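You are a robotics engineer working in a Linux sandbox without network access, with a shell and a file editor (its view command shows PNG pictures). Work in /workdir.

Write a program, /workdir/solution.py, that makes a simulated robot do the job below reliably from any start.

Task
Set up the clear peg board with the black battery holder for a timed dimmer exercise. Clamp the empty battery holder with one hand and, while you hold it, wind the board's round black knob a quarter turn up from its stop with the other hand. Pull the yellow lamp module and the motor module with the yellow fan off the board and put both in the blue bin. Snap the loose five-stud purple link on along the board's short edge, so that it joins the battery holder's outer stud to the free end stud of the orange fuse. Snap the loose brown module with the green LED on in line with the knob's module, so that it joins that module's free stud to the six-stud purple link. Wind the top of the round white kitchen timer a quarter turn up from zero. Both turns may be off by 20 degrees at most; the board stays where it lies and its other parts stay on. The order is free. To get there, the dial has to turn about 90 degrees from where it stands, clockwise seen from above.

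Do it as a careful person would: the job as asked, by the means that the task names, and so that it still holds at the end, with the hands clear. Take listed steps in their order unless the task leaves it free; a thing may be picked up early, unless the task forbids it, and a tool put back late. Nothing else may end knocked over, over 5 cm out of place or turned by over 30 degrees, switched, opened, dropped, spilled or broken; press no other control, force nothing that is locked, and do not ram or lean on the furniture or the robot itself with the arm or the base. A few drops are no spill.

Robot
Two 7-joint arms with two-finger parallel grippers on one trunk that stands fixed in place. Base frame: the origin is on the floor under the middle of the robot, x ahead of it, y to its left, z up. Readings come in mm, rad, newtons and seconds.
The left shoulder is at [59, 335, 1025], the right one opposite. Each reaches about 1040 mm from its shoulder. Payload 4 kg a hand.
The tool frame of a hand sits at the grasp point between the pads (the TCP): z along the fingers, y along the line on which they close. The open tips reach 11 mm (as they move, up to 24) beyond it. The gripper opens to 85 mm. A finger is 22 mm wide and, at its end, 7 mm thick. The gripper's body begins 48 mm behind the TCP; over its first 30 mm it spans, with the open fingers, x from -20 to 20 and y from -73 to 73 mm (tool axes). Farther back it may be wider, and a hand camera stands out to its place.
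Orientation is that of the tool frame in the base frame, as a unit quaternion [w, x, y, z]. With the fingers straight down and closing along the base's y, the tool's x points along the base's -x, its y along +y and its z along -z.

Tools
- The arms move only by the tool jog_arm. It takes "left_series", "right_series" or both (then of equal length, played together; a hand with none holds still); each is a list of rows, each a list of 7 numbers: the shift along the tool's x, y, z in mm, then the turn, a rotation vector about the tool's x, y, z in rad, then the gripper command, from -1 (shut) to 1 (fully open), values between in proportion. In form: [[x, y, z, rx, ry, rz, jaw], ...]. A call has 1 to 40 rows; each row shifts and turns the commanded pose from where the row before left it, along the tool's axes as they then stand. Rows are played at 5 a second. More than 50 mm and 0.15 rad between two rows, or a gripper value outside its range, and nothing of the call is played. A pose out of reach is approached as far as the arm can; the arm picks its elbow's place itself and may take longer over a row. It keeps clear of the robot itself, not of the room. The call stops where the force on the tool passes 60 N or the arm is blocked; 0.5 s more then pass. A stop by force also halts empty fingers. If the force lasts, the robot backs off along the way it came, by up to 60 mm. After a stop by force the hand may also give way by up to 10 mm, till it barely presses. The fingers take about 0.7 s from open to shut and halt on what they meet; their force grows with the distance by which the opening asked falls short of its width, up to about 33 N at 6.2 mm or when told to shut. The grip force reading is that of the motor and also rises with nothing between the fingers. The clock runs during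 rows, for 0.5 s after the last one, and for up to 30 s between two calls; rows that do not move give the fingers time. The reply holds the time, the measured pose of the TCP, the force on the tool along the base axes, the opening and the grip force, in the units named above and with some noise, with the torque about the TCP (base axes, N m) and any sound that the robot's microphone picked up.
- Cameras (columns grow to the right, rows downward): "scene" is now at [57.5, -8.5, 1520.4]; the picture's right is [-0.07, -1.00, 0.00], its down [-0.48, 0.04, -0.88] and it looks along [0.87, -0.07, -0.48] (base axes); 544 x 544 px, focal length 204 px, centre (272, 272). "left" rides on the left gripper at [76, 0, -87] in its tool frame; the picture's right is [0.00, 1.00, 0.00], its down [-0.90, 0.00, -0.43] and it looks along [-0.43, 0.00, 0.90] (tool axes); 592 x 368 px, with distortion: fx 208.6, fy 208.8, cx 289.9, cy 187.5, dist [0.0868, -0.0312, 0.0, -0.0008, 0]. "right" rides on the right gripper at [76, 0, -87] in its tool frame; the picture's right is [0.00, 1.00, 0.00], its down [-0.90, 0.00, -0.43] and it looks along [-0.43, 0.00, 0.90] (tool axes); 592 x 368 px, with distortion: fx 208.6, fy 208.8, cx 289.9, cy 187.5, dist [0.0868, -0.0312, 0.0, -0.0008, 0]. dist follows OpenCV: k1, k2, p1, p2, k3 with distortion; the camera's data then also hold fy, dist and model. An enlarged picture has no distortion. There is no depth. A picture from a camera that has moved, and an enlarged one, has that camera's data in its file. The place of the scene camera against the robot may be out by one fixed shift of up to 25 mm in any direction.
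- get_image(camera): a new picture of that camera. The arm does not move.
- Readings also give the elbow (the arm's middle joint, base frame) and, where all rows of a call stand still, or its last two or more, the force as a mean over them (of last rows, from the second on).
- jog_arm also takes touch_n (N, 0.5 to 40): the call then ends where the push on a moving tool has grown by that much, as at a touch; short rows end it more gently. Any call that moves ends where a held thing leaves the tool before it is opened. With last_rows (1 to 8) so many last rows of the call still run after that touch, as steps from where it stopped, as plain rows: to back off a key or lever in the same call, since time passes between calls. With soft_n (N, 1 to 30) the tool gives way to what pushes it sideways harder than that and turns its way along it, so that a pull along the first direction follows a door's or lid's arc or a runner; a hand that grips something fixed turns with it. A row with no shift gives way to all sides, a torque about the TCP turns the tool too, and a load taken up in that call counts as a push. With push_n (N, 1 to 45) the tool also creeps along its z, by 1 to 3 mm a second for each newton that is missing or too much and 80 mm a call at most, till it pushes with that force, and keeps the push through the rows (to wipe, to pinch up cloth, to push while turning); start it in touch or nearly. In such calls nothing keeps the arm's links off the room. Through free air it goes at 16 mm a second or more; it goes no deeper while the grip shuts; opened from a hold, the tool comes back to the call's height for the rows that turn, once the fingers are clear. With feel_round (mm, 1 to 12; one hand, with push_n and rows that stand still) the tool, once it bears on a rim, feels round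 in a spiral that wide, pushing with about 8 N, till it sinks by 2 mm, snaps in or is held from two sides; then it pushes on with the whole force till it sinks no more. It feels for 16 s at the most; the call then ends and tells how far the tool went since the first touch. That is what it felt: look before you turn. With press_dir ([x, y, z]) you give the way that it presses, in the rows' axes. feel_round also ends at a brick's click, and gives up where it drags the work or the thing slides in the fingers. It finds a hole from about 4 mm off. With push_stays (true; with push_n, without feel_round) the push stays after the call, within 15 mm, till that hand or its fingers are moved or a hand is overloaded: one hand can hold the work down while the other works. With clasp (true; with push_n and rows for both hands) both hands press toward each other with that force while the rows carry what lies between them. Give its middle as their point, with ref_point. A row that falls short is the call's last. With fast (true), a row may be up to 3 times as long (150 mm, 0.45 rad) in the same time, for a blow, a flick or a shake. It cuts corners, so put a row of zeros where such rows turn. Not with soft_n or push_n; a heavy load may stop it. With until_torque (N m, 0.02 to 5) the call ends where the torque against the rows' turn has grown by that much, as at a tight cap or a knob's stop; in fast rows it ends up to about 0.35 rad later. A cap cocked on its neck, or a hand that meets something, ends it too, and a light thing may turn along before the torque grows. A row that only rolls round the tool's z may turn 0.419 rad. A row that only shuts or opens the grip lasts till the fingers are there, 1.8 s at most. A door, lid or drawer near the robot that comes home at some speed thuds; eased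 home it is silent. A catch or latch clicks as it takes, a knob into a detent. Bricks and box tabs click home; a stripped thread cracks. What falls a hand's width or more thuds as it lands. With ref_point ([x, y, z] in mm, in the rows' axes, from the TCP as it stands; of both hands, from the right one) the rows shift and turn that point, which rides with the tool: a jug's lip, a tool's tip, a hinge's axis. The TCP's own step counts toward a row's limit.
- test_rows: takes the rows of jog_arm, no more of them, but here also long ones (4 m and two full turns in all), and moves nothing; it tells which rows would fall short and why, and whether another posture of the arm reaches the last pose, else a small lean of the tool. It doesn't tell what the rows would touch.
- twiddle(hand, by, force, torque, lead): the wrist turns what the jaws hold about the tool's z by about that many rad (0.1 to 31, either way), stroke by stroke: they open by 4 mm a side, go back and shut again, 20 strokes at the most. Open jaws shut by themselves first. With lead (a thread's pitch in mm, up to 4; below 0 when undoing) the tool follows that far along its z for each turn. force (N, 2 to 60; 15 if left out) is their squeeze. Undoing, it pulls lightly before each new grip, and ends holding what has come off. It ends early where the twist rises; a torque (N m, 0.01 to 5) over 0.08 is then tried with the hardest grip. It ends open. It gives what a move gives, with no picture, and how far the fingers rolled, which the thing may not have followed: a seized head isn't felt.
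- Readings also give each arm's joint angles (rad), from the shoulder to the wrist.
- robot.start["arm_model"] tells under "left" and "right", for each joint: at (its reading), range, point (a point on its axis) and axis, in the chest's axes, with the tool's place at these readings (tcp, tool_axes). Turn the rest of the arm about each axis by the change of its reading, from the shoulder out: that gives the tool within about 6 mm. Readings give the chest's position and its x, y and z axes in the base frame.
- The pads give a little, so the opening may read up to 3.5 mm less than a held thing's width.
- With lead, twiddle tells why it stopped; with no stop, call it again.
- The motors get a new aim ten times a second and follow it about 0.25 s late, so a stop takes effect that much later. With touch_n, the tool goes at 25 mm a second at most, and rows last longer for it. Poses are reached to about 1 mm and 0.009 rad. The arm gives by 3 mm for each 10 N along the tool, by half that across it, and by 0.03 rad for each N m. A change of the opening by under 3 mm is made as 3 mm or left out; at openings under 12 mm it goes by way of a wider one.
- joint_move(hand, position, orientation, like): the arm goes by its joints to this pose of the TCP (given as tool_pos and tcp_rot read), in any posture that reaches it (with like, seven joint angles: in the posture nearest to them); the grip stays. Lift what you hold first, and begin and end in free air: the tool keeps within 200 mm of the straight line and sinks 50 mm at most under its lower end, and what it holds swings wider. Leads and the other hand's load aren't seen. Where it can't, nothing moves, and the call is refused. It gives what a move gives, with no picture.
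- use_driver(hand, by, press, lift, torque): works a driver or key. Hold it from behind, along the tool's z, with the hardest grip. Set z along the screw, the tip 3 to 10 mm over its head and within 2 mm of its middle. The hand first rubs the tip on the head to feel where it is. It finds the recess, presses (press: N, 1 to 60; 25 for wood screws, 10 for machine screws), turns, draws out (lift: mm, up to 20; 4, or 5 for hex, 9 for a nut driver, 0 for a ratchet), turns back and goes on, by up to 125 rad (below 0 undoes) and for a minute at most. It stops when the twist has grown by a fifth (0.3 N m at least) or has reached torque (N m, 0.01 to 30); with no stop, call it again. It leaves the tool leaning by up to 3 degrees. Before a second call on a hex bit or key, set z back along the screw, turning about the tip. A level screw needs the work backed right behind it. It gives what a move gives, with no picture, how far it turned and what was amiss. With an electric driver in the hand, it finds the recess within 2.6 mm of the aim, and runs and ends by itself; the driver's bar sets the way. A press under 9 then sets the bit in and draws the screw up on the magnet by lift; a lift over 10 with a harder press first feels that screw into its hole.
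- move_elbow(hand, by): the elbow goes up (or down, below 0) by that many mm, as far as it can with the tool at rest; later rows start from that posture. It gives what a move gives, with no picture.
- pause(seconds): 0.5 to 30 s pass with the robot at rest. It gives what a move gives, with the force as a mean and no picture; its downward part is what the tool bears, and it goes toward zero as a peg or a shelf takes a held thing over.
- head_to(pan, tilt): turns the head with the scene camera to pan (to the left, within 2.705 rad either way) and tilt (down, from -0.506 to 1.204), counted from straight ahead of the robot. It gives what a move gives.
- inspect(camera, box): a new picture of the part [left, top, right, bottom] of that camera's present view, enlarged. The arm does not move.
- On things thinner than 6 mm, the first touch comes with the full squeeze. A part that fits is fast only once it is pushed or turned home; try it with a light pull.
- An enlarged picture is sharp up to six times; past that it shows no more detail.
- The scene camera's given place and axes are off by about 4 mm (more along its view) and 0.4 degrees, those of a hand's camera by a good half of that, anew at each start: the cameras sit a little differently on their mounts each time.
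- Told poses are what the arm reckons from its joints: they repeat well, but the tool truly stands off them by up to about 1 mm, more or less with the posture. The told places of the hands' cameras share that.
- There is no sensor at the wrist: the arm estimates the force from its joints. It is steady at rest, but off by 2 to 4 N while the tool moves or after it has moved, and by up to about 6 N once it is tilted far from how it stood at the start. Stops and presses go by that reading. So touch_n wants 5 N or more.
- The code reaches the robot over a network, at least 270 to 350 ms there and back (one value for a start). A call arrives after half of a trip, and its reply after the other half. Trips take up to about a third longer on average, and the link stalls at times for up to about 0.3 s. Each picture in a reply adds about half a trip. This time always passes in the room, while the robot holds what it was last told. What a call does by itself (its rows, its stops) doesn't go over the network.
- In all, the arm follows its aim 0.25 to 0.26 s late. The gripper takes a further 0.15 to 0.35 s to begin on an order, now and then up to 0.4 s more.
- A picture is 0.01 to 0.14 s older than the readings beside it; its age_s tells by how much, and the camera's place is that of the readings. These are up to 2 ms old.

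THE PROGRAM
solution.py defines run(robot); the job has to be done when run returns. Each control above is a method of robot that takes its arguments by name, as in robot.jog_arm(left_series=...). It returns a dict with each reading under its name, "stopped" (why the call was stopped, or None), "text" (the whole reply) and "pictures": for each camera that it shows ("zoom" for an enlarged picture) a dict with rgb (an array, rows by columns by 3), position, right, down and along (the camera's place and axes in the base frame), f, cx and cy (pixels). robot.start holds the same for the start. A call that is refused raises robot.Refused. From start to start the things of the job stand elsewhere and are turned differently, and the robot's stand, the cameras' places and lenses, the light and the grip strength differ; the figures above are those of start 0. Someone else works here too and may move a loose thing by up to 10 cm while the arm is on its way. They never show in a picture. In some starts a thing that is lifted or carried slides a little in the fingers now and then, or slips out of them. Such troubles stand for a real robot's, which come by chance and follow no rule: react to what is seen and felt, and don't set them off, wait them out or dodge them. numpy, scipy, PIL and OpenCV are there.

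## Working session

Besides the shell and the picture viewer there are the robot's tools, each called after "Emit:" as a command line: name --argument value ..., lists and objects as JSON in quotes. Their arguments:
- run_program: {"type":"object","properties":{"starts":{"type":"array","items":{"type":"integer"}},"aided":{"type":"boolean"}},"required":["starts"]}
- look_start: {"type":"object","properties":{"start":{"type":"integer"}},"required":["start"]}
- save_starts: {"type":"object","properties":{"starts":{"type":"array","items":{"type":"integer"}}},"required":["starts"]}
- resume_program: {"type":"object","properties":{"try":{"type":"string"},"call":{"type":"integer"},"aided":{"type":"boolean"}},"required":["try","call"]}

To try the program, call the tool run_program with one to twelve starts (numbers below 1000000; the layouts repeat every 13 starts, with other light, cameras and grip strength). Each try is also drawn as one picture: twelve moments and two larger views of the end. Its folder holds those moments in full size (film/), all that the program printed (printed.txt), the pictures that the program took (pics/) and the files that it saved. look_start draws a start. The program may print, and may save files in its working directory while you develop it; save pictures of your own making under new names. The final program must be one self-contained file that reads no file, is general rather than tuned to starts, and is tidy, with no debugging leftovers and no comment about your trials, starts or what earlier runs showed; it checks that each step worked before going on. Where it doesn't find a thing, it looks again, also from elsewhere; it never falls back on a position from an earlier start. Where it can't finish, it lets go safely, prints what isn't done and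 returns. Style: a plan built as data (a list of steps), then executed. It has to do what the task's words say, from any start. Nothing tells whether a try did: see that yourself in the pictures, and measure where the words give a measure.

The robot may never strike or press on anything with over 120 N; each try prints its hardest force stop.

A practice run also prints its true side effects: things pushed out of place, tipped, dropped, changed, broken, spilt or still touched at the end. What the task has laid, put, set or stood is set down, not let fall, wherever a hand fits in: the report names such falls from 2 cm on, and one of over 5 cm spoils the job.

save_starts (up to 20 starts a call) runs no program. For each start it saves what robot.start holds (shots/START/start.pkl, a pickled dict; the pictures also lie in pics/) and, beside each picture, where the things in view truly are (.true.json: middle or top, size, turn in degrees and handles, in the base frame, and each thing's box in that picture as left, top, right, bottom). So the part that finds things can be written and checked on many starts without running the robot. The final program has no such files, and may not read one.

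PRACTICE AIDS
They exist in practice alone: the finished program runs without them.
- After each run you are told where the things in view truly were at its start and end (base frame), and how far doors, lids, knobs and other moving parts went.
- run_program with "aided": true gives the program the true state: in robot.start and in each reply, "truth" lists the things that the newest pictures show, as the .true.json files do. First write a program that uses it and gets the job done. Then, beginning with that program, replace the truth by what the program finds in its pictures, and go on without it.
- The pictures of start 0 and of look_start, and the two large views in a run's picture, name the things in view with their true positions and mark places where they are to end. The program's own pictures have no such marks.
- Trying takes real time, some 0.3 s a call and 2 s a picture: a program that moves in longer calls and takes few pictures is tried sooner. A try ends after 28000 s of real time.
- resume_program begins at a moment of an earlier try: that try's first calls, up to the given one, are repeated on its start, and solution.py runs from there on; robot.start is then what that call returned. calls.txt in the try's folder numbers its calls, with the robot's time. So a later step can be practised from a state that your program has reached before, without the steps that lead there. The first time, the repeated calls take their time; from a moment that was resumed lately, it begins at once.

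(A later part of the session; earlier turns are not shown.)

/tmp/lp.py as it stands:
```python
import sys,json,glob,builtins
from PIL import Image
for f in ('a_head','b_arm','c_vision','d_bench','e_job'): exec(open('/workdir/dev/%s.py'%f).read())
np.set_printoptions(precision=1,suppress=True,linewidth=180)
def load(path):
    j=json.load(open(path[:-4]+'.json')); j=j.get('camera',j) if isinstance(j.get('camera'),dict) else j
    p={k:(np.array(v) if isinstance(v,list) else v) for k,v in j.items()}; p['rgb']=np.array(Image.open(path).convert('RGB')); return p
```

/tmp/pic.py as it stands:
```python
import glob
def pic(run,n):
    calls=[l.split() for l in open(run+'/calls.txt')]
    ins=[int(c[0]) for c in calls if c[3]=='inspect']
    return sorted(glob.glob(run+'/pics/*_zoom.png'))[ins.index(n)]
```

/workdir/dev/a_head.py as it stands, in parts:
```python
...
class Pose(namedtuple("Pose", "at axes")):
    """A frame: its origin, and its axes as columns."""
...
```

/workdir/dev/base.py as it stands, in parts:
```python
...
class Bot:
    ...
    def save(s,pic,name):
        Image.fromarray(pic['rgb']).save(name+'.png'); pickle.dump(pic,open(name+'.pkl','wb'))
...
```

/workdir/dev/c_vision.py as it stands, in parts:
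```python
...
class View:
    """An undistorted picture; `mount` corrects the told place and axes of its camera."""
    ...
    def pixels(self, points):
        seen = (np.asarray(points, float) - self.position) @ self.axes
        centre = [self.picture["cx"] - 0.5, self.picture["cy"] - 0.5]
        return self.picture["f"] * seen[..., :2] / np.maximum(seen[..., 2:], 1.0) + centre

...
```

Emit:
run_program --starts '[8,3571,2003,2004,2005,2006,2007,2009,2012]'

```text
start 8: the program ran to its end; ended at 473 s after 207 calls; force stops 0; side effects: none; picture: runs/059_start8/film.png
truly, at the start (base frame, mm): battery holder middle [573.0, 273.0, 915.0], turned -93.0 degrees; dimmer knob middle [462.0, 138.0, 924.0], turned to 0.0 degrees (shut 0.0, open 270.0); lamp module middle [521.0, 191.0, 928.0], turned -93.0 degrees; spares bin middle [911.0, 1.0, 962.0], turned -67.0 degrees; fan motor middle [515.0, 79.0, 929.0], turned -93.0 degrees; practice board middle [520.0, 177.0, 904.0], turned -93.0 degrees; dial middle [644.0, -70.0, 948.0], turned to 0.0 degrees (shut 0.0, open 355.0); fan middle [515.0, 79.0, 950.0], turned to -0.0 degrees (shut 0.0, open 360.0); fan key middle [459.0, 82.0, 920.0], slid to -0.0 (shut 0.0, open 3.0); green led module middle [520.0, -92.0, 906.0], turned 0.0 degrees; push key module middle [459.0, 82.0, 911.0], turned -93.0 degrees; medium link middle [433.0, 111.0, 917.0], turned -93.0 degrees; dimmer module middle [462.0, 138.0, 911.0], turned -93.0 degrees; medium link middle [438.0, 223.0, 917.0], turned -93.0 degrees; fuse module middle [441.0, 279.0, 910.0], turned -93.0 degrees; lamp switch module middle [465.0, 194.0, 910.0], turned -93.0 degrees
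truly, at the end (base frame, mm): battery holder middle [574.0, 273.0, 915.0], turned -93.0 degrees; dimmer knob middle [463.0, 139.0, 924.0], turned to 89.1 degrees (shut 0.0, open 270.0); lamp module middle [821.0, -3.0, 913.0], turned 73.0 degrees; spares bin middle [911.0, 1.0, 962.0], turned -67.0 degrees; fan motor middle [883.0, -14.0, 932.0], turned 66.0 degrees; practice board middle [520.0, 178.0, 904.0], turned -93.0 degrees; dial middle [645.0, -70.0, 948.0], turned to 91.8 degrees (shut 0.0, open 355.0); fuse module middle [441.0, 280.0, 910.0], turned -93.0 degrees; magnifying glass middle [498.0, 630.0, 909.0], turned -80.0 degrees; five-stud link middle [499.0, 305.0, 917.0], turned 88.0 degrees; medium link middle [439.0, 224.0, 917.0], turned -93.0 degrees; battery middle [570.0, -334.0, 911.0], turned -4.0 degrees; lamp switch module middle [465.0, 195.0, 910.0], turned -93.0 degrees; microfibre cloth middle [554.0, -666.0, 903.0], its own corners [[383.0, -502.0, 903.0], [392.0, -826.0, 904.0], [715.0, -823.0, 903.0], [706.0, -500.0, 905.0]], 100% lying open; battery middle [586.0, -296.0, 911.0], turned 2.0 degrees; battery tray middle [578.0, -277.0, 910.0], turned 0.0 degrees
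truly, parts that move: dimmer knob turns from 0 (shut) to 270 (open) degrees: 0 at the start, 0 to 89.2 on the way, 89.1 at the end; dial turns from 0 (shut) to 355 (open) degrees: 0 at the start, 0 to 93.2 on the way, 91.8 at the end; fan turns from 0 (shut) to 360 (open) degrees: -0 at the start, -0 to 43.5 on the way, 43.5 at the end; fan key slides from 0 (shut) to 3 (open) mm: -0 at the start, -0 to -0 on the way, -0 at the end; lamp switch slides from 0 (shut) to 6 (open) mm: 0 at the start, 0 to 0 on the way, 0 at the end; back bay spring slides from 0 (shut) to 3 (open) mm: -0 at the start, -0 to -0 on the way, -0 at the end; front bay spring slides from 0 (shut) to 3 (open) mm: -0 at the start, -0 to -0 on the way, -0 at the end; left side bench drawer slides from 0 (shut) to 415 (open) mm: 0 at the start, 0 to 0 on the way, 0 at the end
472 All steps are done.
sounds P@141 P@205 S@342 S@390

start 3571: the program ran to its end; ended at 598 s after 265 calls; force stops 0; side effects: none; picture: runs/059_start3571/film.png
truly, at the start (base frame, mm): battery holder middle [580.0, 251.0, 915.0], turned -90.0 degrees; dimmer knob middle [476.0, 111.0, 924.0], turned to 0.0 degrees (shut 0.0, open 270.0); lamp module middle [532.0, 167.0, 928.0], turned -90.0 degrees; spares bin middle [829.0, -56.0, 962.0], turned 31.0 degrees; fan motor middle [533.0, 55.0, 929.0], turned -90.0 degrees; practice board middle [532.0, 153.0, 904.0], turned -90.0 degrees; dial middle [613.0, -91.0, 948.0], turned to 0.0 degrees (shut 0.0, open 355.0); medium link middle [448.0, 195.0, 917.0], turned -90.0 degrees; green led module middle [520.0, -100.0, 906.0], turned 0.0 degrees; fuse module middle [447.0, 251.0, 910.0], turned -90.0 degrees; medium link middle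 [448.0, 83.0, 917.0], turned -90.0 degrees; lamp switch module middle [476.0, 167.0, 910.0], turned -90.0 degrees; fan middle [533.0, 55.0, 950.0], turned to -0.0 degrees (shut 0.0, open 360.0); fan key middle [477.0, 55.0, 920.0], slid to -0.0 (shut 0.0, open 3.0); dimmer module middle [476.0, 111.0, 911.0], turned -90.0 degrees; push key module middle [477.0, 55.0, 911.0], turned -90.0 degrees
truly, at the end (base frame, mm): battery holder middle [583.0, 251.0, 915.0], turned -90.0 degrees; dimmer knob middle [479.0, 111.0, 924.0], turned to 92.4 degrees (shut 0.0, open 270.0); lamp module middle [843.0, -30.0, 920.0], turned 100.0 degrees; spares bin middle [829.0, -56.0, 962.0], turned 31.0 degrees; fan motor middle [854.0, -68.0, 921.0], turned 119.0 degrees; practice board middle [535.0, 153.0, 904.0], turned -90.0 degrees; dial middle [616.0, -93.0, 948.0], turned to 89.1 degrees (shut 0.0, open 355.0); magnifying glass middle [498.0, 630.0, 909.0], turned -80.0 degrees; fuse module middle [450.0, 251.0, 910.0], turned -90.0 degrees; five-stud link middle [506.0, 279.0, 917.0], turned 91.0 degrees; battery middle [570.0, -342.0, 911.0], turned -4.0 degrees; medium link middle [450.0, 195.0, 917.0], turned -90.0 degrees; microfibre cloth middle [554.0, -666.0, 903.0], its own corners [[383.0, -502.0, 903.0], [392.0, -826.0, 904.0], [715.0, -823.0, 903.0], [706.0, -500.0, 905.0]], 100% lying open; battery middle [586.0, -304.0, 911.0], turned 2.0 degrees; battery tray middle [578.0, -285.0, 910.0], turned 0.0 degrees; battery middle [585.0, -266.0, 911.0], turned 2.0 degrees
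truly, parts that move: dimmer knob turns from 0 (shut) to 270 (open) degrees: 0 at the start, 0 to 92.4 on the way, 92.4 at the end; dial turns from 0 (shut) to 355 (open) degrees: 0 at the start, 0 to 90.3 on the way, 89.1 at the end; fan turns from 0 (shut) to 360 (open) degrees: -0 at the start, -86.5 to -0 on the way, -86.5 at the end; fan key slides from 0 (shut) to 3 (open) mm: -0 at the start, -0 to -0 on the way, -0 at the end; lamp switch slides from 0 (shut) to 6 (open) mm: 0 at the start, 0 to 0 on the way, 0 at the end; back bay spring slides from 0 (shut) to 3 (open) mm: -0 at the start, -0 to -0 on the way, -0 at the end; front bay spring slides from 0 (shut) to 3 (open) mm: -0 at the start, -0 to -0 on the way, -0 at the end; left side bench drawer slides from 0 (shut) to 415 (open) mm: 0 at the start, 0 to 0 on the way, 0 at the end
369 snap on the LED module: the LED module slipped out of the fingers
598 All steps are done.
sounds P@134 P@193 P@263 S@300 S@347 S@482

start 2003: the program ran to its end; ended at 589 s after 253 calls; force stops 0; side effects: none; picture: runs/059_start2003/film.png
truly, at the start (base frame, mm): battery holder middle [669.0, 200.0, 915.0], turned -90.0 degrees; dimmer knob middle [564.0, 60.0, 924.0], turned to 0.0 degrees (shut 0.0, open 270.0); lamp module middle [620.0, 116.0, 928.0], turned -90.0 degrees; spares bin middle [907.0, 59.0, 962.0], turned -150.0 degrees; fan motor middle [620.0, 4.0, 929.0], turned -90.0 degrees; practice board middle [620.0, 102.0, 904.0], turned -90.0 degrees; dial middle [748.0, -242.0, 948.0], turned to 0.0 degrees (shut 0.0, open 355.0); green led module middle [520.0, -118.0, 906.0], turned 0.0 degrees; medium link middle [536.0, 32.0, 917.0], turned -90.0 degrees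; fan key middle [564.0, 4.0, 920.0], slid to -0.0 (shut 0.0, open 3.0); magnifying glass middle [498.0, 580.0, 909.0], turned -80.0 degrees; push key module middle [564.0, 4.0, 911.0], turned -90.0 degrees; fan middle [620.0, 4.0, 950.0], turned to -0.0 degrees (shut 0.0, open 360.0); dimmer module middle [564.0, 60.0, 911.0], turned -90.0 degrees; battery middle [576.0, -246.0, 911.0], turned 0.0 degrees; medium link middle [536.0, 144.0, 917.0], turned -90.0 degrees
truly, at the end (base frame, mm): battery holder middle [672.0, 202.0, 915.0], turned -90.0 degrees; dimmer knob middle [567.0, 63.0, 924.0], turned to 91.9 degrees (shut 0.0, open 270.0); lamp module middle [901.0, 119.0, 920.0], turned 80.0 degrees; spares bin middle [907.0, 59.0, 962.0], turned -150.0 degrees; fan motor middle [945.0, 67.0, 922.0], turned 57.0 degrees; practice board middle [623.0, 105.0, 904.0], turned -90.0 degrees; dial middle [749.0, -242.0, 948.0], turned to 91.2 degrees (shut 0.0, open 355.0); magnifying glass middle [498.0, 580.0, 909.0], turned -80.0 degrees; battery middle [570.0, -360.0, 911.0], turned -4.0 degrees; battery middle [586.0, -322.0, 911.0], turned 2.0 degrees; battery tray middle [578.0, -303.0, 910.0], turned 0.0 degrees; battery middle [585.0, -284.0, 911.0], turned 2.0 degrees; battery middle [576.0, -246.0, 911.0], turned 0.0 degrees; microfibre cloth middle [554.0, -716.0, 903.0], its own corners [[383.0, -552.0, 903.0], [392.0, -876.0, 904.0], [715.0, -873.0, 903.0], [706.0, -550.0, 905.0]], 100% lying open; fuse module middle [539.0, 203.0, 910.0], turned -90.0 degrees
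truly, parts that move: dimmer knob turns from 0 (shut) to 270 (open) degrees: 0 at the start, 0 to 91.9 on the way, 91.9 at the end; dial turns from 0 (shut) to 355 (open) degrees: 0 at the start, 0 to 92.4 on the way, 91.2 at the end; fan key slides from 0 (shut) to 3 (open) mm: -0 at the start, -0 to -0 on the way, -0 at the end; fan turns from 0 (shut) to 360 (open) degrees: -0 at the start, -0.1 to 4.3 on the way, 4.3 at the end; lamp switch slides from 0 (shut) to 6 (open) mm: 0 at the start, 0 to 0 on the way, 0 at the end; front bay spring slides from 0 (shut) to 3 (open) mm: -0 at the start, -0 to -0 on the way, -0 at the end; back bay spring slides from 0 (shut) to 3 (open) mm: -0 at the start, -0 to -0 on the way, -0 at the end; left side bench drawer slides from 0 (shut) to 415 (open) mm: 0 at the start, 0 to 0 on the way, 0 at the end
287 clamp the holder and wind the knob: the knob stands at 72 degrees
589 All steps are done.
sounds P@134 P@193 P@269 S@348 S@453 S@503

start 2004: the program ran to its end; ended at 768 s after 415 calls; force stops 0; side effects: fan motor on the floor; fan motor was dropped, not set down; fan motor was let fall 84 cm into its place; picture: runs/059_start2004/film.png
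truly, at the start (base frame, mm): battery holder middle [636.0, -31.0, 915.0], turned -168.0 degrees; dimmer knob middle [477.0, 41.0, 924.0], turned to 0.0 degrees (shut 0.0, open 270.0); lamp module middle [544.0, -2.0, 928.0], turned -168.0 degrees; spares bin middle [864.0, -118.0, 962.0], turned 72.0 degrees; fan motor middle [434.0, -26.0, 929.0], turned -168.0 degrees; practice board middle [530.0, -5.0, 904.0], turned -168.0 degrees; dial middle [573.0, -218.0, 948.0], turned to 0.0 degrees (shut 0.0, open 355.0); medium link middle [444.0, 62.0, 917.0], turned -168.0 degrees; fan middle [434.0, -26.0, 950.0], turned to -0.0 degrees (shut 0.0, open 360.0); fan key middle [422.0, 29.0, 920.0], slid to -0.0 (shut 0.0, open 3.0); push key module middle [422.0, 29.0, 911.0], turned -168.0 degrees; green led module middle [478.0, -200.0, 906.0], turned 0.0 degrees; dimmer module middle [477.0, 41.0, 911.0], turned -168.0 degrees; medium link middle [553.0, 86.0, 917.0], turned -168.0 degrees; lamp switch module middle [532.0, 53.0, 910.0], turned -168.0 degrees; six-stud link middle [509.0, -38.0, 910.0], turned -168.0 degrees
truly, at the end (base frame, mm): battery holder middle [635.0, -31.0, 915.0], turned -168.0 degrees; dimmer knob middle [476.0, 41.0, 924.0], turned to 87.2 degrees (shut 0.0, open 270.0); lamp module middle [868.0, -101.0, 920.0], turned 110.0 degrees; spares bin middle [864.0, -118.0, 962.0], turned 72.0 degrees; fan motor middle [305.0, -103.0, 14.0], turned -121.0 degrees; practice board middle [529.0, -5.0, 904.0], turned -168.0 degrees; dial middle [574.0, -219.0, 948.0], turned to 91.7 degrees (shut 0.0, open 355.0); battery middle [528.0, -442.0, 911.0], turned -4.0 degrees; magnifying glass middle [498.0, 630.0, 909.0], turned -80.0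 degrees; battery middle [544.0, -404.0, 911.0], turned 2.0 degrees; battery tray middle [536.0, -385.0, 910.0], turned 0.0 degrees; battery middle [543.0, -366.0, 911.0], turned 2.0 degrees; battery middle [534.0, -328.0, 911.0], turned 0.0 degrees; microfibre cloth middle [554.0, -666.0, 903.0], its own corners [[383.0, -502.0, 903.0], [392.0, -826.0, 904.0], [715.0, -823.0, 903.0], [706.0, -500.0, 905.0]], 100% lying open
truly, parts that move: dimmer knob turns from 0 (shut) to 270 (open) degrees: 0 at the start, 0 to 87.3 on the way, 87.2 at the end; dial turns from 0 (shut) to 355 (open) degrees: 0 at the start, 0 to 92.8 on the way, 91.7 at the end; fan turns from 0 (shut) to 360 (open) degrees: -0 at the start, -0 to 39.6 on the way, 0.5 at the end; fan key slides from 0 (shut) to 3 (open) mm: -0 at the start, -0 to -0 on the way, -0 at the end; lamp switch slides from 0 (shut) to 6 (open) mm: 0 at the start, 0 to 0 on the way, 0 at the end; front bay spring slides from 0 (shut) to 3 (open) mm: -0 at the start, -0 to -0 on the way, -0 at the end; back bay spring slides from 0 (shut) to 3 (open) mm: -0 at the start, -0 to -0 on the way, -0 at the end; left side bench drawer slides from 0 (shut) to 415 (open) mm: 0 at the start, 0 to 0 on the way, 0 at the end
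190 put the fan module in the blue bin: the fan module slipped out of the fingers
235 put the fan module in the blue bin: the fingers did not close on the fan module
289 put the fan module in the blue bin: the fan module is nowhere to be seen
342 put the fan module in the blue bin: the fan module is nowhere to be seen
396 put the fan module in the blue bin: the fan module is nowhere to be seen
456 put the fan module in the blue bin: the fan module is nowhere to be seen
768 Not done: put the fan module in the blue bin
sounds P@129 P@185 thud@233 P@498 S@576 S@626 S@687

start 2005: the program ran to its end; ended at 472 s after 210 calls; force stops 0; side effects: none; picture: runs/059_start2005/film.png
truly, at the start (base frame, mm): battery holder middle [430.0, -23.0, 915.0], turned 102.0 degrees; dimmer knob middle [503.0, 136.0, 924.0], turned to 0.0 degrees (shut 0.0, open 270.0); lamp module middle [460.0, 69.0, 928.0], turned 102.0 degrees; spares bin middle [860.0, -49.0, 962.0], turned -66.0 degrees; fan motor middle [436.0, 179.0, 929.0], turned 102.0 degrees; practice board middle [457.0, 83.0, 904.0], turned 102.0 degrees; dial middle [685.0, -288.0, 948.0], turned to 0.0 degrees (shut 0.0, open 355.0); fan middle [436.0, 179.0, 950.0], turned to -0.0 degrees (shut 0.0, open 360.0); six-stud link middle [424.0, 105.0, 910.0], turned 102.0 degrees; fan key middle [491.0, 191.0, 920.0], slid to -0.0 (shut 0.0, open 3.0); push key module middle [491.0, 191.0, 911.0], turned 102.0 degrees; dimmer module middle [503.0, 136.0, 911.0], turned 102.0 degrees; medium link middle [524.0, 169.0, 917.0], turned 102.0 degrees; green led module middle [504.0, -200.0, 906.0], turned 0.0 degrees; lamp switch module middle [515.0, 81.0, 910.0], turned 102.0 degrees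; medium link middle [548.0, 60.0, 917.0], turned 102.0 degrees
truly, at the end (base frame, mm): battery holder middle [433.0, -27.0, 915.0], turned 102.0 degrees; dimmer knob middle [505.0, 132.0, 924.0], turned to 79.8 degrees (shut 0.0, open 270.0); lamp module middle [854.0, -80.0, 920.0], turned -104.0 degrees; spares bin middle [860.0, -49.0, 962.0], turned -66.0 degrees; fan motor middle [790.0, -88.0, 932.0], turned -106.0 degrees; practice board middle [460.0, 79.0, 904.0], turned 102.0 degrees; dial middle [688.0, -289.0, 948.0], turned to 89.1 degrees (shut 0.0, open 355.0); magnifying glass middle [448.0, 630.0, 909.0], turned -80.0 degrees; battery middle [554.0, -442.0, 911.0], turned -4.0 degrees; battery middle [570.0, -404.0, 911.0], turned 2.0 degrees; battery tray middle [562.0, -385.0, 910.0], turned 0.0 degrees; battery middle [569.0, -366.0, 911.0], turned 2.0 degrees; microfibre cloth middle [504.0, -666.0, 903.0], its own corners [[333.0, -502.0, 903.0], [342.0, -826.0, 904.0], [665.0, -823.0, 903.0], [656.0, -500.0, 905.0]], 100% lying open; battery middle [560.0, -328.0, 911.0], turned 0.0 degrees; fan key middle [493.0, 187.0, 920.0], slid to -0.0 (shut 0.0, open 3.0); push key module middle [493.0, 187.0, 911.0], turned 102.0 degrees
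truly, parts that move: dimmer knob turns from 0 (shut) to 270 (open) degrees: 0 at the start, 0 to 79.8 on the way, 79.8 at the end; dial turns from 0 (shut) to 355 (open) degrees: 0 at the start, 0 to 90.2 on the way, 89.1 at the end; fan turns from 0 (shut) to 360 (open) degrees: -0 at the start, -12.8 to -0 on the way, -12.8 at the end; fan key slides from 0 (shut) to 3 (open) mm: -0 at the start, -0 to -0 on the way, -0 at the end; lamp switch slides from 0 (shut) to 6 (open) mm: 0 at the start, 0 to 0 on the way, 0 at the end; front bay spring slides from 0 (shut) to 3 (open) mm: -0 at the start, -0 to -0 on the way, -0 at the end; back bay spring slides from 0 (shut) to 3 (open) mm: -0 at the start, -0 to -0 on the way, -0 at the end; left side bench drawer slides from 0 (shut) to 415 (open) mm: 0 at the start, 0 to 0 on the way, 0 at the end
472 All steps are done.
sounds P@128 P@199 S@341 S@394

start 2006: the program ran to its end; ended at 469 s after 213 calls; force stops 0; side effects: none; picture: runs/059_start2006/film.png
truly, at the start (base frame, mm): battery holder middle [429.0, 131.0, 915.0], turned -44.0 degrees; dimmer knob middle [459.0, -42.0, 924.0], turned to 0.0 degrees (shut 0.0, open 270.0); lamp module middle [457.0, 38.0, 928.0], turned -43.0 degrees; spares bin middle [870.0, -93.0, 962.0], turned -160.0 degrees; fan motor middle [538.0, -39.0, 929.0], turned -43.0 degrees; practice board middle [467.0, 28.0, 904.0], turned -43.0 degrees; dial middle [747.0, -395.0, 948.0], turned to 0.0 degrees (shut 0.0, open 355.0); fuse module middle [338.0, 35.0, 910.0], turned -43.0 degrees; medium link middle [460.0, -81.0, 917.0], turned -43.0 degrees; medium link middle [379.0, -4.0, 917.0], turned -43.0 degrees; lamp switch module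 middle [418.0, -3.0, 910.0], turned -43.0 degrees; fan key middle [500.0, -80.0, 920.0], slid to -0.0 (shut 0.0, open 3.0); dimmer module middle [459.0, -42.0, 911.0], turned -43.0 degrees; fan middle [538.0, -39.0, 950.0], turned to -0.0 degrees (shut 0.0, open 360.0); push key module middle [500.0, -80.0, 911.0], turned -43.0 degrees; six-stud link middle [507.0, 29.0, 910.0], turned -43.0 degrees
truly, at the end (base frame, mm): battery holder middle [427.0, 129.0, 915.0], turned -43.0 degrees; dimmer knob middle [457.0, -43.0, 924.0], turned to 86.1 degrees (shut 0.0, open 270.0); lamp module middle [880.0, -30.0, 920.0], turned 66.0 degrees; spares bin middle [870.0, -93.0, 962.0], turned -160.0 degrees; fan motor middle [834.0, -80.0, 932.0], turned 103.0 degrees; practice board middle [465.0, 27.0, 904.0], turned -43.0 degrees; dial middle [748.0, -396.0, 948.0], turned to 91.2 degrees (shut 0.0, open 355.0); magnifying glass middle [448.0, 580.0, 909.0], turned -80.0 degrees; battery middle [581.0, -492.0, 911.0], turned -4.0 degrees; battery middle [597.0, -454.0, 911.0], turned 2.0 degrees; battery tray middle [589.0, -435.0, 910.0], turned 0.0 degrees; battery middle [596.0, -416.0, 911.0], turned 2.0 degrees; battery middle [587.0, -378.0, 911.0], turned 0.0 degrees; microfibre cloth middle [504.0, -716.0, 903.0], its own corners [[333.0, -552.0, 903.0], [342.0, -876.0, 904.0], [665.0, -873.0, 903.0], [656.0, -550.0, 905.0]], 100% lying open
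truly, parts that move: dimmer knob turns from 0 (shut) to 270 (open) degrees: 0 at the start, 0 to 86.1 on the way, 86.1 at the end; dial turns from 0 (shut) to 355 (open) degrees: 0 at the start, 0 to 92.4 on the way, 91.2 at the end; fan key slides from 0 (shut) to 3 (open) mm: -0 at the start, -0 to -0 on the way, -0 at the end; fan turns from 0 (shut) to 360 (open) degrees: -0 at the start, -0.1 to 52.8 on the way, 52.8 at the end; front bay spring slides from 0 (shut) to 3 (open) mm: -0 at the start, -0 to -0 on the way, -0 at the end; lamp switch slides from 0 (shut) to 6 (open) mm: 0 at the start, 0 to 0 on the way, 0 at the end; back bay spring slides from 0 (shut) to 3 (open) mm: -0 at the start, -0 to -0 on the way, -0 at the end; left side bench drawer slides from 0 (shut) to 415 (open) mm: 0 at the start, 0 to 0 on the way, 0 at the end
468 All steps are done.
sounds P@135 P@198 S@326 S@383

start 2007: the program ran to its end; ended at 560 s after 254 calls; force stops 0; side effects: none; picture: runs/059_start2007/film.png
truly, at the start (base frame, mm): battery holder middle [404.0, 57.0, 915.0], turned 78.0 degrees; dimmer knob middle [536.0, 172.0, 924.0], turned to 0.0 degrees (shut 0.0, open 270.0); lamp module middle [469.0, 129.0, 928.0], turned 78.0 degrees; spares bin middle [817.0, 171.0, 962.0], turned 70.0 degrees; fan motor middle [493.0, 239.0, 929.0], turned 78.0 degrees; practice board middle [472.0, 143.0, 904.0], turned 78.0 degrees; dial middle [856.0, -119.0, 948.0], turned to 0.0 degrees (shut 0.0, open 355.0); fan middle [493.0, 239.0, 950.0], turned to -0.0 degrees (shut 0.0, open 360.0); six-stud link middle [451.0, 176.0, 910.0], turned 78.0 degrees; green led module middle [513.0, -200.0, 906.0], turned 0.0 degrees;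 fan key middle [547.0, 227.0, 920.0], slid to -0.0 (shut 0.0, open 3.0); fuse module middle [533.0, 29.0, 910.0], turned 78.0 degrees; dimmer module middle [536.0, 172.0, 911.0], turned 78.0 degrees; lamp switch module middle [524.0, 117.0, 910.0], turned 78.0 degrees; push key module middle [547.0, 227.0, 911.0], turned 78.0 degrees; medium link middle [569.0, 194.0, 917.0], turned 78.0 degrees
truly, at the end (base frame, mm): battery holder middle [404.0, 74.0, 915.0], turned 79.0 degrees; dimmer knob middle [532.0, 193.0, 924.0], turned to 89.2 degrees (shut 0.0, open 270.0); lamp module middle [820.0, 165.0, 920.0], turned 25.0 degrees; spares bin middle [817.0, 171.0, 962.0], turned 70.0 degrees; fan motor middle [887.0, 166.0, 920.0], turned 101.0 degrees; practice board middle [469.0, 162.0, 904.0], turned 79.0 degrees; dial middle [854.0, -117.0, 948.0], turned to 90.7 degrees (shut 0.0, open 355.0); magnifying glass middle [448.0, 630.0, 909.0], turned -80.0 degrees; battery middle [563.0, -442.0, 911.0], turned -4.0 degrees; battery middle [579.0, -404.0, 911.0], turned 2.0 degrees; battery tray middle [571.0, -385.0, 910.0], turned 0.0 degrees; microfibre cloth middle [504.0, -666.0, 903.0], its own corners [[333.0, -502.0, 903.0], [342.0, -826.0, 904.0], [665.0, -823.0, 903.0], [656.0, -500.0, 905.0]], 100% lying open; battery middle [578.0, -366.0, 911.0], turned 2.0 degrees; battery middle [569.0, -328.0, 911.0], turned 0.0 degrees; six-stud link middle [447.0, 195.0, 910.0], turned 79.0 degrees; green led module middle [477.0, 203.0, 918.0], turned 79.0 degrees
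truly, parts that move: dimmer knob turns from 0 (shut) to 270 (open) degrees: 0 at the start, 0 to 89.3 on the way, 89.2 at the end; dial turns from 0 (shut) to 355 (open) degrees: 0 at the start, 0 to 92.1 on the way, 90.7 at the end; fan turns from 0 (shut) to 360 (open) degrees: -0 at the start, -0.1 to 81.1 on the way, 81.1 at the end; fan key slides from 0 (shut) to 3 (open) mm: -0 at the start, -0 to -0 on the way, -0 at the end; lamp switch slides from 0 (shut) to 6 (open) mm: 0 at the start, 0 to 0 on the way, 0 at the end; front bay spring slides from 0 (shut) to 3 (open) mm: -0 at the start, -0 to -0 on the way, -0 at the end; back bay spring slides from 0 (shut) to 3 (open) mm: -0 at the start, -0 to -0 on the way, -0 at the end; left side bench drawer slides from 0 (shut) to 415 (open) mm: 0 at the start, 0 to 0 on the way, 0 at the end
184 put the fan module in the blue bin: the fan module slipped out of the fingers
228 put the fan module in the blue bin: the left hand met something on its way in
560 All steps are done.
sounds P@130 P@181 S@425 S@473

start 2009: the program ran to its end; ended at 968 s after 400 calls; force stops 0; side effects: none; picture: runs/059_start2009/film.png
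truly, at the start (base frame, mm): battery holder middle [555.0, 1.0, 915.0], turned 177.0 degrees; dimmer knob middle [419.0, 112.0, 924.0], turned to 0.0 degrees (shut 0.0, open 270.0); lamp module middle [473.0, 53.0, 928.0], turned 178.0 degrees; spares bin middle [781.0, -115.0, 962.0], turned 176.0 degrees; fan motor middle [361.0, 58.0, 929.0], turned 178.0 degrees; practice board middle [459.0, 54.0, 904.0], turned 178.0 degrees; dial middle [599.0, -367.0, 948.0], turned to 0.0 degrees (shut 0.0, open 355.0); fan middle [361.0, 58.0, 950.0], turned to -0.0 degrees (shut 0.0, open 360.0); fan key middle [364.0, 114.0, 920.0], slid to -0.0 (shut 0.0, open 3.0); medium link middle [393.0, 141.0, 917.0], turned 178.0 degrees; push key module middle [364.0, 114.0, 911.0], turned 178.0 degrees; green led module middle [402.0, -150.0, 906.0], turned 0.0 degrees; dimmer module middle [419.0, 112.0, 911.0], turned 178.0 degrees; lamp switch module middle [475.0, 109.0, 910.0], turned 178.0 degrees; medium link middle [505.0, 136.0, 917.0], turned 178.0 degrees; battery middle [458.0, -278.0, 911.0], turned 0.0 degrees
truly, at the end (base frame, mm): battery holder middle [553.0, 2.0, 915.0], turned 178.0 degrees; dimmer knob middle [418.0, 112.0, 924.0], turned to 85.5 degrees (shut 0.0, open 270.0); lamp module middle [797.0, -118.0, 920.0], turned 107.0 degrees; spares bin middle [781.0, -115.0, 962.0], turned 176.0 degrees; fan motor middle [809.0, -59.0, 921.0], turned -65.0 degrees; practice board middle [457.0, 54.0, 904.0], turned 178.0 degrees; dial middle [599.0, -364.0, 948.0], turned to 92.5 degrees (shut 0.0, open 355.0); battery middle [452.0, -392.0, 911.0], turned -4.0 degrees; battery middle [468.0, -354.0, 911.0], turned 2.0 degrees; battery tray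 middle [460.0, -335.0, 910.0], turned 0.0 degrees; battery middle [467.0, -316.0, 911.0], turned 2.0 degrees; battery middle [458.0, -278.0, 911.0], turned 0.0 degrees; magnifying glass middle [448.0, 680.0, 909.0], turned -80.0 degrees; microfibre cloth middle [504.0, -616.0, 903.0], its own corners [[333.0, -452.0, 903.0], [342.0, -776.0, 904.0], [665.0, -773.0, 903.0], [656.0, -450.0, 905.0]], 100% lying open; kitchen timer middle [599.0, -364.0, 917.0], turned -72.0 degrees; medium link middle [391.0, 141.0, 917.0], turned 178.0 degrees
truly, parts that move: dimmer knob turns from 0 (shut) to 270 (open) degrees: 0 at the start, 0 to 85.5 on the way, 85.5 at the end; dial turns from 0 (shut) to 355 (open) degrees: 0 at the start, 0 to 93.6 on the way, 92.5 at the end; fan turns from 0 (shut) to 360 (open) degrees: -0 at the start, -0.6 to -0 on the way, -0.6 at the end; fan key slides from 0 (shut) to 3 (open) mm: -0 at the start, -0 to -0 on the way, -0 at the end; lamp switch slides from 0 (shut) to 6 (open) mm: 0 at the start, 0 to 0 on the way, 0 at the end; back bay spring slides from 0 (shut) to 3 (open) mm: -0 at the start, -0 to -0 on the way, -0 at the end; front bay spring slides from 0 (shut) to 3 (open) mm: -0 at the start, -0 to -0 on the way, -0 at the end; right side bench drawer slides from 0 (shut) to 415 (open) mm: 0 at the start, 0 to 0 on the way, 0 at the end
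155 put the lamp module in the blue bin: something yellow lies outside the bin
201 put the lamp module in the blue bin: the fingers did not close on the lamp module
244 put the lamp module in the blue bin: the fingers did not close on the lamp module
287 put the lamp module in the blue bin: the fingers did not close on the lamp module
336 put the lamp module in the blue bin: the fingers did not close on the lamp module
384 put the lamp module in the blue bin: the fingers did not close on the lamp module
442 put the fan module in the blue bin: something yellow lies outside the bin
496 put the fan module in the blue bin: the fingers did not close on the fan module
552 put the fan module in the blue bin: the fingers did not close on the fan module
612 put the fan module in the blue bin: the fingers did not close on the fan module
669 put the fan module in the blue bin: the fingers did not close on the fan module
722 put the fan module in the blue bin: the fingers did not close on the fan module
968 Not done: put the lamp module in the blue bin; put the fan module in the blue bin
sounds P@129 P@415 S@838 S@883

start 2012: the program ran to its end; ended at 461 s after 208 calls; force stops 0; side effects: none; picture: runs/059_start2012/film.png
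truly, at the start (base frame, mm): battery holder middle [564.0, 70.0, 915.0], turned 159.0 degrees; dimmer knob middle [471.0, 218.0, 924.0], turned to 0.0 degrees (shut 0.0, open 270.0); lamp module middle [503.0, 146.0, 928.0], turned 159.0 degrees; spares bin middle [797.0, 186.0, 962.0], turned -4.0 degrees; fan motor middle [399.0, 187.0, 929.0], turned 159.0 degrees; practice board middle [490.0, 151.0, 904.0], turned 159.0 degrees; dial middle [815.0, 4.0, 948.0], turned to 0.0 degrees (shut 0.0, open 355.0); fan middle [399.0, 187.0, 950.0], turned to -0.0 degrees (shut 0.0, open 360.0); fan key middle [419.0, 239.0, 920.0], slid to -0.0 (shut 0.0, open 3.0); push key module middle [419.0, 239.0, 911.0], turned 159.0 degrees; green led module middle [470.0, -57.0, 906.0], turned 0.0 degrees; medium link middle [455.0, 255.0, 917.0], turned 159.0 degrees; dimmer module middle [471.0, 218.0, 911.0], turned 159.0 degrees; six-stud link middle [454.0, 135.0, 910.0], turned 159.0 degrees; battery middle [526.0, -185.0, 911.0], turned 0.0 degrees; lamp switch module middle [523.0, 198.0, 910.0], turned 159.0 degrees
truly, at the end (base frame, mm): battery holder middle [565.0, 71.0, 915.0], turned 159.0 degrees; dimmer knob middle [473.0, 220.0, 924.0], turned to 83.9 degrees (shut 0.0, open 270.0); lamp module middle [817.0, 199.0, 920.0], turned -91.0 degrees; spares bin middle [797.0, 186.0, 962.0], turned -4.0 degrees; fan motor middle [817.0, 142.0, 921.0], turned -119.0 degrees; practice board middle [491.0, 152.0, 904.0], turned 159.0 degrees; dial middle [813.0, 6.0, 948.0], turned to 89.8 degrees (shut 0.0, open 355.0); magnifying glass middle [448.0, 630.0, 909.0], turned -80.0 degrees; fan key middle [420.0, 240.0, 920.0], slid to -0.0 (shut 0.0, open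 3.0); medium link middle [457.0, 256.0, 917.0], turned 159.0 degrees; push key module middle [420.0, 240.0, 911.0], turned 159.0 degrees; battery middle [520.0, -299.0, 911.0], turned -4.0 degrees; microfibre cloth middle [504.0, -666.0, 903.0], its own corners [[333.0, -502.0, 903.0], [342.0, -826.0, 904.0], [665.0, -823.0, 903.0], [656.0, -500.0, 905.0]], 100% lying open; dimmer module middle [473.0, 220.0, 911.0], turned 159.0 degrees; battery middle [536.0, -261.0, 911.0], turned 2.0 degrees; battery tray middle [528.0, -242.0, 910.0], turned 0.0 degrees
truly, parts that move: dimmer knob turns from 0 (shut) to 270 (open) degrees: 0 at the start, 0 to 83.9 on the way, 83.9 at the end; dial turns from 0 (shut) to 355 (open) degrees: 0 at the start, 0 to 91.1 on the way, 89.8 at the end; fan turns from 0 (shut) to 360 (open) degrees: -0 at the start, -0 to -0 on the way, -0 at the end; fan key slides from 0 (shut) to 3 (open) mm: -0 at the start, -0 to -0 on the way, -0 at the end; lamp switch slides from 0 (shut) to 6 (open) mm: 0 at the start, 0 to 0 on the way, 0 at the end; front bay spring slides from 0 (shut) to 3 (open) mm: -0 at the start, -0 to -0 on the way, -0 at the end; back bay spring slides from 0 (shut) to 3 (open) mm: -0 at the start, -0 to -0 on the way, -0 at the end; left side bench drawer slides from 0 (shut) to 415 (open) mm: 0 at the start, 0 to 0 on the way, 0 at the end
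460 All steps are done.
sounds P@132 P@189 S@318 S@382
```

```bash
cd /workdir/runs; f() { sed -E 's/ q7=[-0-9.]+ sw=[-0-9.]+//; s/\(left hand\): the force on the tool changed by as much as w/T/; s/\(right hand\): the force on the tool changed by as much as w/T/' | cut -c1-200; }; grep -A44 "== put the fan" 059_start2004/log.txt | grep -v WAY_INTO | f | sed -n '3,36p'; echo; grep -A62 "== put the fan" 059_start2007/log.txt | grep -v WAY_INTO | f | sed -n '3,52p'; echo;  grep -A42 "== snap on the LED" 059_start3571/log.txt | f | head -30; grep FIT_POSE 059_start2009/log.txt | head -2
```

```text
 67 163.3 MEASURE r blue bin ok [ 863.5 -118.   899.3   72. ] truth None
 68 170.3   jog r n=11  p=[ 527.1   -7.8 1051.6] F=[0.1 0.7 1.4] w=32.0 g=0  
 69 170.3 MEASURE r peg board ok [ 529.6   -5.4  899.3 -167.4] truth None
 70 177.4   jog r n=25  p=[ 453.  -109.6  992. ] F=[1.4 0.2 1.7] w=32.0 g=0  
 71 178.5   jog r n=1  p=[450.  -98.  976.9] F=[1.4 0.5 2.4] w=32.0 g=0  
 72 181.5   jog r n=11 {'touch_n': 8.0} p=[443.1 -67.9 937.9] F=[0.9 1.2 2.4] w=32.0 g=0  
 73 183.3   jog r n=2  p=[443.2 -68.3 938.1] F=[0.9 1.1 2.8] w=22.2 g=39  
 74 185.4   jog r n=6  p=[443.6 -67.8 963. ] F=[1.3 1.4 0. ] w=22.2 g=39  ['heard: pop']
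 75 186.9   jog r n=3  p=[450.3 -98.6 978.4] F=[1.2 0.2 1.1] w=22.2 g=39  
 76 190.4   jog r n=27  p=[ 450.1  -97.6 1049.6] F=[2.  0.  1.1] w=0.0 g=30 3 (right hand): the held thing left the tool; the commanded  
 76 190.4 PRINT put the fan module in the blue bin: the fan module slipped out of the fingers
 77 194.9   jog r n=18  p=[ 299.8 -470.  1179.8] F=[1.  2.5 1.5] w=0.0 g=30  
 85 203.0   jog r n=13  p=[ 420.7 -130.6 1066.7] F=[0.7 0.6 1.9] w=85.0 g=0  
 87 207.8   jog r n=17  p=[ 346.2 -118.3 1070.2] F=[0.8 1.8 1.9] w=85.0 g=0  
 89 212.6   jog r n=17  p=[ 355.1  -44.  1066.4] F=[1.2 2.3 2.2] w=85.0 g=0  
 90 212.6 FIT_POSE (4, 0.83, array([379.6, -93.1, 899.3,  -3. ]), array([425. , -86.1, 918.6]), 98, 64, None)
 91 225.8   jog r n=5  p=[384.2 -10.5 994.1] F=[3.6 2.1 0.9] w=25.0 g=0  
 92 229.6   jog r n=15 {'touch_n': 8.0} p=[402.3 -49.8 939.1] F=[2.1 0.3 2.4] w=25.0 g=0  
 93 231.5   jog r n=2  p=[402.3 -49.8 939.4] F=[1.8 0.4 3.1] w=4.3 g=35  
 94 233.3   jog r n=2  p=[402.1 -49.7 938.9] F=[2.6 0.8 2.6] w=25.0 g=0  ['heard: thud']
 95 235.4   jog r n=6  p=[384.  -11.  994.1] F=[1.6 3.1 1.3] w=25.0 g=0  
 95 235.4 PRINT put the fan module in the blue bin: the fingers did not close on the fan module
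 96 241.3   jog r n=25  p=[ 300.8 -469.5 1181.4] F=[0.9 2.  2.1] w=25.0 g=0  
 97 243.5   joi r n=0  p=[ 300.  -469.6 1180.1] F=[1.2 1.7 1.9] w=25.0 g=0  
120 260.6   jog l n=15  p=[ 418.1   67.1 1098.9] F=[ 0.9 -1.8  1.2] w=0.0 g=30  
122 263.6   jog l n=8  p=[ 398.2  270.9 1097.7] F=[ 1.9 -2.9  1.2] w=0.0 g=30  
124 266.9   jog l n=10  p=[ 666.9  263.5 1098.4] F=[-0.8 -1.7  1. ] w=0.0 g=30  
126 270.3   jog l n=9  p=[ 676.1   47.5 1097.2] F=[ 1.6 -1.2  0.5] w=0.0 g=31  
128 275.6   jog l n=19  p=[ 299.9  470.6 1180.3] F=[ 0.1 -0.2 -0.5] w=0.0 g=30  
129 279.4   jog r n=15  p=[ 416.9  -67.5 1099.3] F=[1.7 1.6 2.2] w=25.0 g=0  

 67 162.5 MEASURE l blue bin ok [817.5 170.  899.5  70. ] truth None
 68 170.1   jog l n=13  p=[ 526.   230.7 1035. ] F=[3.2 2.  0. ] w=31.2 g=0  
 69 170.1 MEASURE l peg board ok [469.9 141.3 899.5  77.8] truth None
 70 173.8   jog l n=4  p=[ 558.1  223.1 1002.5] F=[ 2.7  2.5 -0.9] w=31.2 g=0  
 71 175.0   jog l n=2  p=[547.2 225.  984.6] F=[2.2 0.2 0.1] w=31.2 g=0  
 72 177.9   jog l n=10 {'touch_n': 8.0} p=[526.2 229.7 938.3] F=[ 1.5  0.9 -0.4] w=31.2 g=0  
 73 179.5   jog l n=2  p=[526.5 229.8 938.7] F=[ 1.6  0.6 -0.1] w=22.3 g=36  
 74 181.1   jog l n=6  p=[526.2 230.  954.8] F=[ 1.7  1.6 -1.5] w=0.0 g=27 5 (left hand): the held thing left the tool; the commanded p ['heard: pop']
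 75 182.9   jog l n=2  p=[526.3 229.9 955. ] F=[ 1.8  1.5 -1.8] w=31.9 g=0  
 76 184.5   jog l n=4  p=[547.6 224.5 984.4] F=[ 3.   1.  -1.7] w=31.9 g=0  
 76 184.5 PRINT put the fan module in the blue bin: the fan module slipped out of the fingers
 77 188.4   jog l n=15  p=[ 299.6  468.1 1181. ] F=[0.6 1.1 0.1] w=31.9 g=0  
 85 196.8   jog l n=14  p=[ 539.6  295.  1065.6] F=[-0.1  0.6 -0.4] w=84.8 g=0  
 87 201.6   jog l n=17  p=[ 476.8  249.8 1070.9] F=[ 0.8  2.2 -0.1] w=84.8 g=0  
 89 206.4   jog l n=17  p=[ 518.   186.9 1065.2] F=[3.4 1.9 1. ] w=84.8 g=0  
 90 206.4 FIT_POSE (4, 1.18, array([518.7, 242. , 899.2,   3. ]), array([491.9, 235.7, 913.8]), 1, -103, None)
 91 216.8   jog l n=16  p=[ 519.7  230.1 1009.6] F=[ 1.4  1.4 -0.1] w=34.8 g=0  
 92 219.7   jog l n=15 {'touch_n': 8.0} p=[519.4 228.8 975.3] F=[1.3 0.4 2.8] w=34.8 g=0 10 (left hand): the force on the tool changed by as much as  
 93 220.8   jog l n=1  p=[519.1 229.8 979.4] F=[ 0.7  2.7 -0.2] w=34.8 g=0  
 94 223.2   jog l n=9 {'touch_n': 8.0} p=[519.8 230.3 955.6] F=[ 1.2 -0.7  0.8] w=34.8 g=1 8 T 
 95 224.3   jog l n=1  p=[518.8 230.3 960.3] F=[ 0.9  0.  -0.9] w=34.8 g=0  
 96 225.9   jog l n=5 {'touch_n': 8.0} p=[520.1 228.7 957.8] F=[ 1.8 -0.7  2.5] w=30.8 g=4 4 T 
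 97 227.8   jog l n=5  p=[ 519.1  231.7 1008.2] F=[ 0.4  1.  -1.1] w=34.8 g=0  
 97 227.8 PRINT put the fan module in the blue bin: the left hand met something on its way in
 98 231.5   jog l n=14  p=[ 300.   469.1 1180.3] F=[ 0.6  0.7 -1.1] w=34.8 g=0  
106 239.4   jog l n=14  p=[ 502.1  274.6 1065.2] F=[ 0.1  0.1 -0.8] w=84.8 g=0  
108 244.2   jog l n=17  p=[ 435.4  232.9 1071.3] F=[ 0.1 -0.2 -0.8] w=84.8 g=0  
110 249.0   jog l n=17  p=[ 472.4  167.3 1065.8] F=[2.3 2.3 0.3] w=84.8 g=0  
111 249.0 FIT_POSE (4, 0.85, array([476.7, 222.5, 899.2,  -4.5]), array([486.5, 252.3, 923.9]), 93, 35, None)
112 264.1   jog l n=17  p=[ 514.5  245.7 1011.9] F=[1.5 1.7 0.6] w=23.6 g=0  
113 267.7   jog l n=14 {'touch_n': 8.0} p=[514.6 245.6 942.5] F=[ 0.1 -0.1  0.4] w=23.6 g=0  
114 269.6   jog l n=2  p=[514.5 245.7 943. ] F=[-0.2  0.2  0.7] w=10.0 g=37  
115 271.6   jog l n=6  p=[514.5 245.7 967. ] F=[ 0.8  0.8 -1.1] w=10.0 g=37  
116 273.4   jog l n=4  p=[ 514.4  246.6 1012.7] F=[ 1.2  1.5 -0.1] w=10.0 g=37  
117 278.5   jog l n=14  p=[ 822.1  147.  1103.9] F=[ 0.3  0.  -0.4] w=10.0 g=37  
118 278.5 MEASURE l blue bin ok [815.5 170.5 899.5  70. ] truth None
119 284.9   jog l n=25 {'touch_n': 8.0} p=[877.1 165.9 994.9] F=[-0.1  0.9 -1.1] w=10.0 g=37  
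120 287.3   jog l n=7 {'touch_n': 5.0} p=[884.6 168.  976.7] F=[-0.4  0.6  0.2] w=10.0 g=37  
121 289.0   jog l n=2  p=[884.7 167.9 977.1] F=[-0.5  0.6  0.5] w=19.2 g=0  
122 292.4   jog l n=13  p=[ 821.6  146.3 1104.3] F=[-0.3  1.2 -1. ] w=19.2 g=0  
123 297.5   jog l n=20  p=[ 298.8  468.3 1181.9] F=[ 0.7  1.  -0.7] w=19.2 g=0  
129 297.5 == clamp the holder and wind the knob 
130 309.1   jog r n=28  p=[ 388.    58.1 1005.9] F=[-0.7 -0.9  0.6] w=67.2 g=0  
131 309.1 MEASURE r peg board ok [468.3 163.2 899.2  79.6] truth None
132 311.8   jog r n=3  p=[ 390.4   78.2 1006.2] F=[-0.8 -2.   0.1] w=67.2 g=0  
133 311.8 MEASURE r peg board ok [468.5 163.1 899.2  79.7] truth None
134 314.4   jog r n=1  p=[393.5  77.  987.8] F=[-0.6  0.   0. ] w=67.2 g=0  
135 317.4   jog r n=11 {'touch_n': 8.0} p=[400.4  76.  938.8] F=[-0.7 -0.2  1.8] w=67.2 g=0  

144 348.7 == snap on the LED module {'pop': 1, 'snap': 1}
145 352.5   jog l n=13  p=[ 301.3  470.7 1179.7] F=[ 0.2 -0.1  0.1] w=0.0 g=24  
146 357.5   jog r n=18  p=[ 505.3 -110.3  994.6] F=[ 1.1  1.  -0.4] w=34.8 g=0  
147 357.5 MEASURE r LED module ok [ 520.3 -100.8  899.4   -0.3] truth None
148 359.2   jog r n=1  p=[ 506.8 -108.3  975.8] F=[ 0.2  0.4 -0.1] w=34.8 g=0  
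149 362.1   jog r n=10 {'touch_n': 8.0} p=[ 515.7 -103.3  927.6] F=[0.1 0.5 3.1] w=34.8 g=0  
150 363.9   jog r n=2  p=[ 515.3 -103.   927.5] F=[-0.1  1.4  2.7] w=22.4 g=30  
151 366.1   jog r n=6  p=[ 516.1 -103.4  950.8] F=[0.3 1.1 0.4] w=22.4 g=30  
152 367.5   jog r n=3  p=[ 506.4 -107.5  975.2] F=[ 1.6  0.9 -0.9] w=22.4 g=30  
153 369.2   jog r n=16  p=[510.8 -60.8 981.8] F=[ 1.  -0.7 -1.1] w=0.0 g=24 5 (right hand): the held thing left the tool; the commanded  
153 369.2 PRINT snap on the LED module: the LED module slipped out of the fingers
154 373.7   jog r n=18  p=[ 300.4 -470.4 1180.1] F=[-0.3  0.8 -0.8] w=0.0 g=24  
162 382.8   jog r n=15  p=[ 534.9 -106.  1066.6] F=[-0.9  0.4 -0.6] w=84.8 g=0  
164 387.7   jog r n=17  p=[ 463.2  -87.1 1071.4] F=[ 0.8  0.2 -0.7] w=84.8 g=0  
166 392.6   jog r n=17  p=[ 478.9  -13.3 1065.8] F=[ 1.5 -0.6 -1. ] w=84.8 g=0  
167 392.6 FIT_POSE (4, 0.78, array([498.8, -65.3, 899.4,   7.5]), array([499.7, -65.9, 899.4]), 2, 9, None)
168 401.8   jog r n=20  p=[ 301.6 -470.4 1181.4] F=[0.  2.4 1. ] w=84.8 g=0  
169 407.6   jog l n=21  p=[498.3 -65.8 994.2] F=[-0.2  0.4  1.3] w=34.8 g=0  
170 411.3   jog l n=14 {'touch_n': 8.0} p=[499.6 -66.2 925.8] F=[-0.7 -0.1  0.6] w=34.8 g=0  
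171 413.0   jog l n=2  p=[499.6 -66.1 925.6] F=[-0.5 -0.2  0.5] w=22.4 g=30  
172 415.1   jog l n=6  p=[499.9 -65.7 950.2] F=[0.1 0.6 0.6] w=22.4 g=30  
173 416.8   jog l n=4  p=[498.2 -65.8 994.5] F=[-0.2  0.6  0.1] w=22.4 g=30  
174 418.5   jog l n=4  p=[ 520.6 -101.1  996.1] F=[ 0.2  0.  -1.6] w=22.4 g=30  
175 422.0   jog l n=13 {'touch_n': 5.0} p=[ 520.8 -100.6  933.6] F=[0.  0.1 0.8] w=22.4 g=29  
176 423.7   jog l n=4 {'touch_n': 5.0} p=[ 520.6 -100.7  925.3] F=[-0.7  1.   4.7] w=22.4 g=30  
176 423.7 RELEASE LED module [ 520.5 -100.6  899.1] err [ -13.6 -211.5  -12.5]
177 425.7   jog l n=2  p=[ 520.6 -100.5  925.3] F=[-0.4  0.7  0.3] w=31.2 g=0  
178 428.2   jog l n=7  p=[ 520.5 -100.6  996.1] F=[ 0.3  0.8 -0.3] w=31.2 g=0  
179 434.0   jog l n=22  p=[ 301.   470.9 1179.4] F=[-0.2  0.   0. ] w=31.2 g=0  
180 439.4   jog r n=18  p=[ 503.8 -110.9  992.6] F=[1.2 0.5 0.7] w=34.8 g=0  
 78 176.9 FIT_POSE (4, 0.55, array([ 466. , -463.5,  899.6,   -3. ]), array([ 508.6, -519. ,  930.4]), 36, -18, None)
 97 223.8 FIT_POSE (4, 0.55, array([ 466. , -463.5,  899.6,    3. ]), array([ 511.9, -513.7,  931. ]), 23, 162, None)
```

```bash
cd /workdir/runs; cat > /tmp/q12.py <<'EOF'
exec(open('/tmp/lp.py').read()); exec(open('/tmp/pic.py').read())
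run='/workdir/runs/059_start2004'
P=Pose(np.array([425,-86.1,918.6]),None)
ims=[]
for n in (84,86,88,90):
    p=load(pic(run,n)); im=p['rgb'].copy(); v=View(p,np.zeros(6))
    c=v.pixels([410,-80,920]); s=p['f']/np.linalg.norm(v.position-[410,-80,920])*85
    for pt,col in (([425,-86.1,918.6],(255,0,0)),([412.7,-60.9,918],(0,255,0))):
        cv2.circle(im,tuple(int(x) for x in v.pixels(pt)),2,col,-1)
    M=np.array([[250/s,0,250-c[0]*250/s],[0,250/s,250-c[1]*250/s]]); ims.append(cv2.warpAffine(im,M,(500,500),flags=cv2.INTER_CUBIC))
Image.fromarray(np.vstack([np.hstack(ims[:2]),np.hstack(ims[2:])])).save('/tmp/o.png')
EOF
python3 /tmp/q12.py
```

```text
(no output)
```

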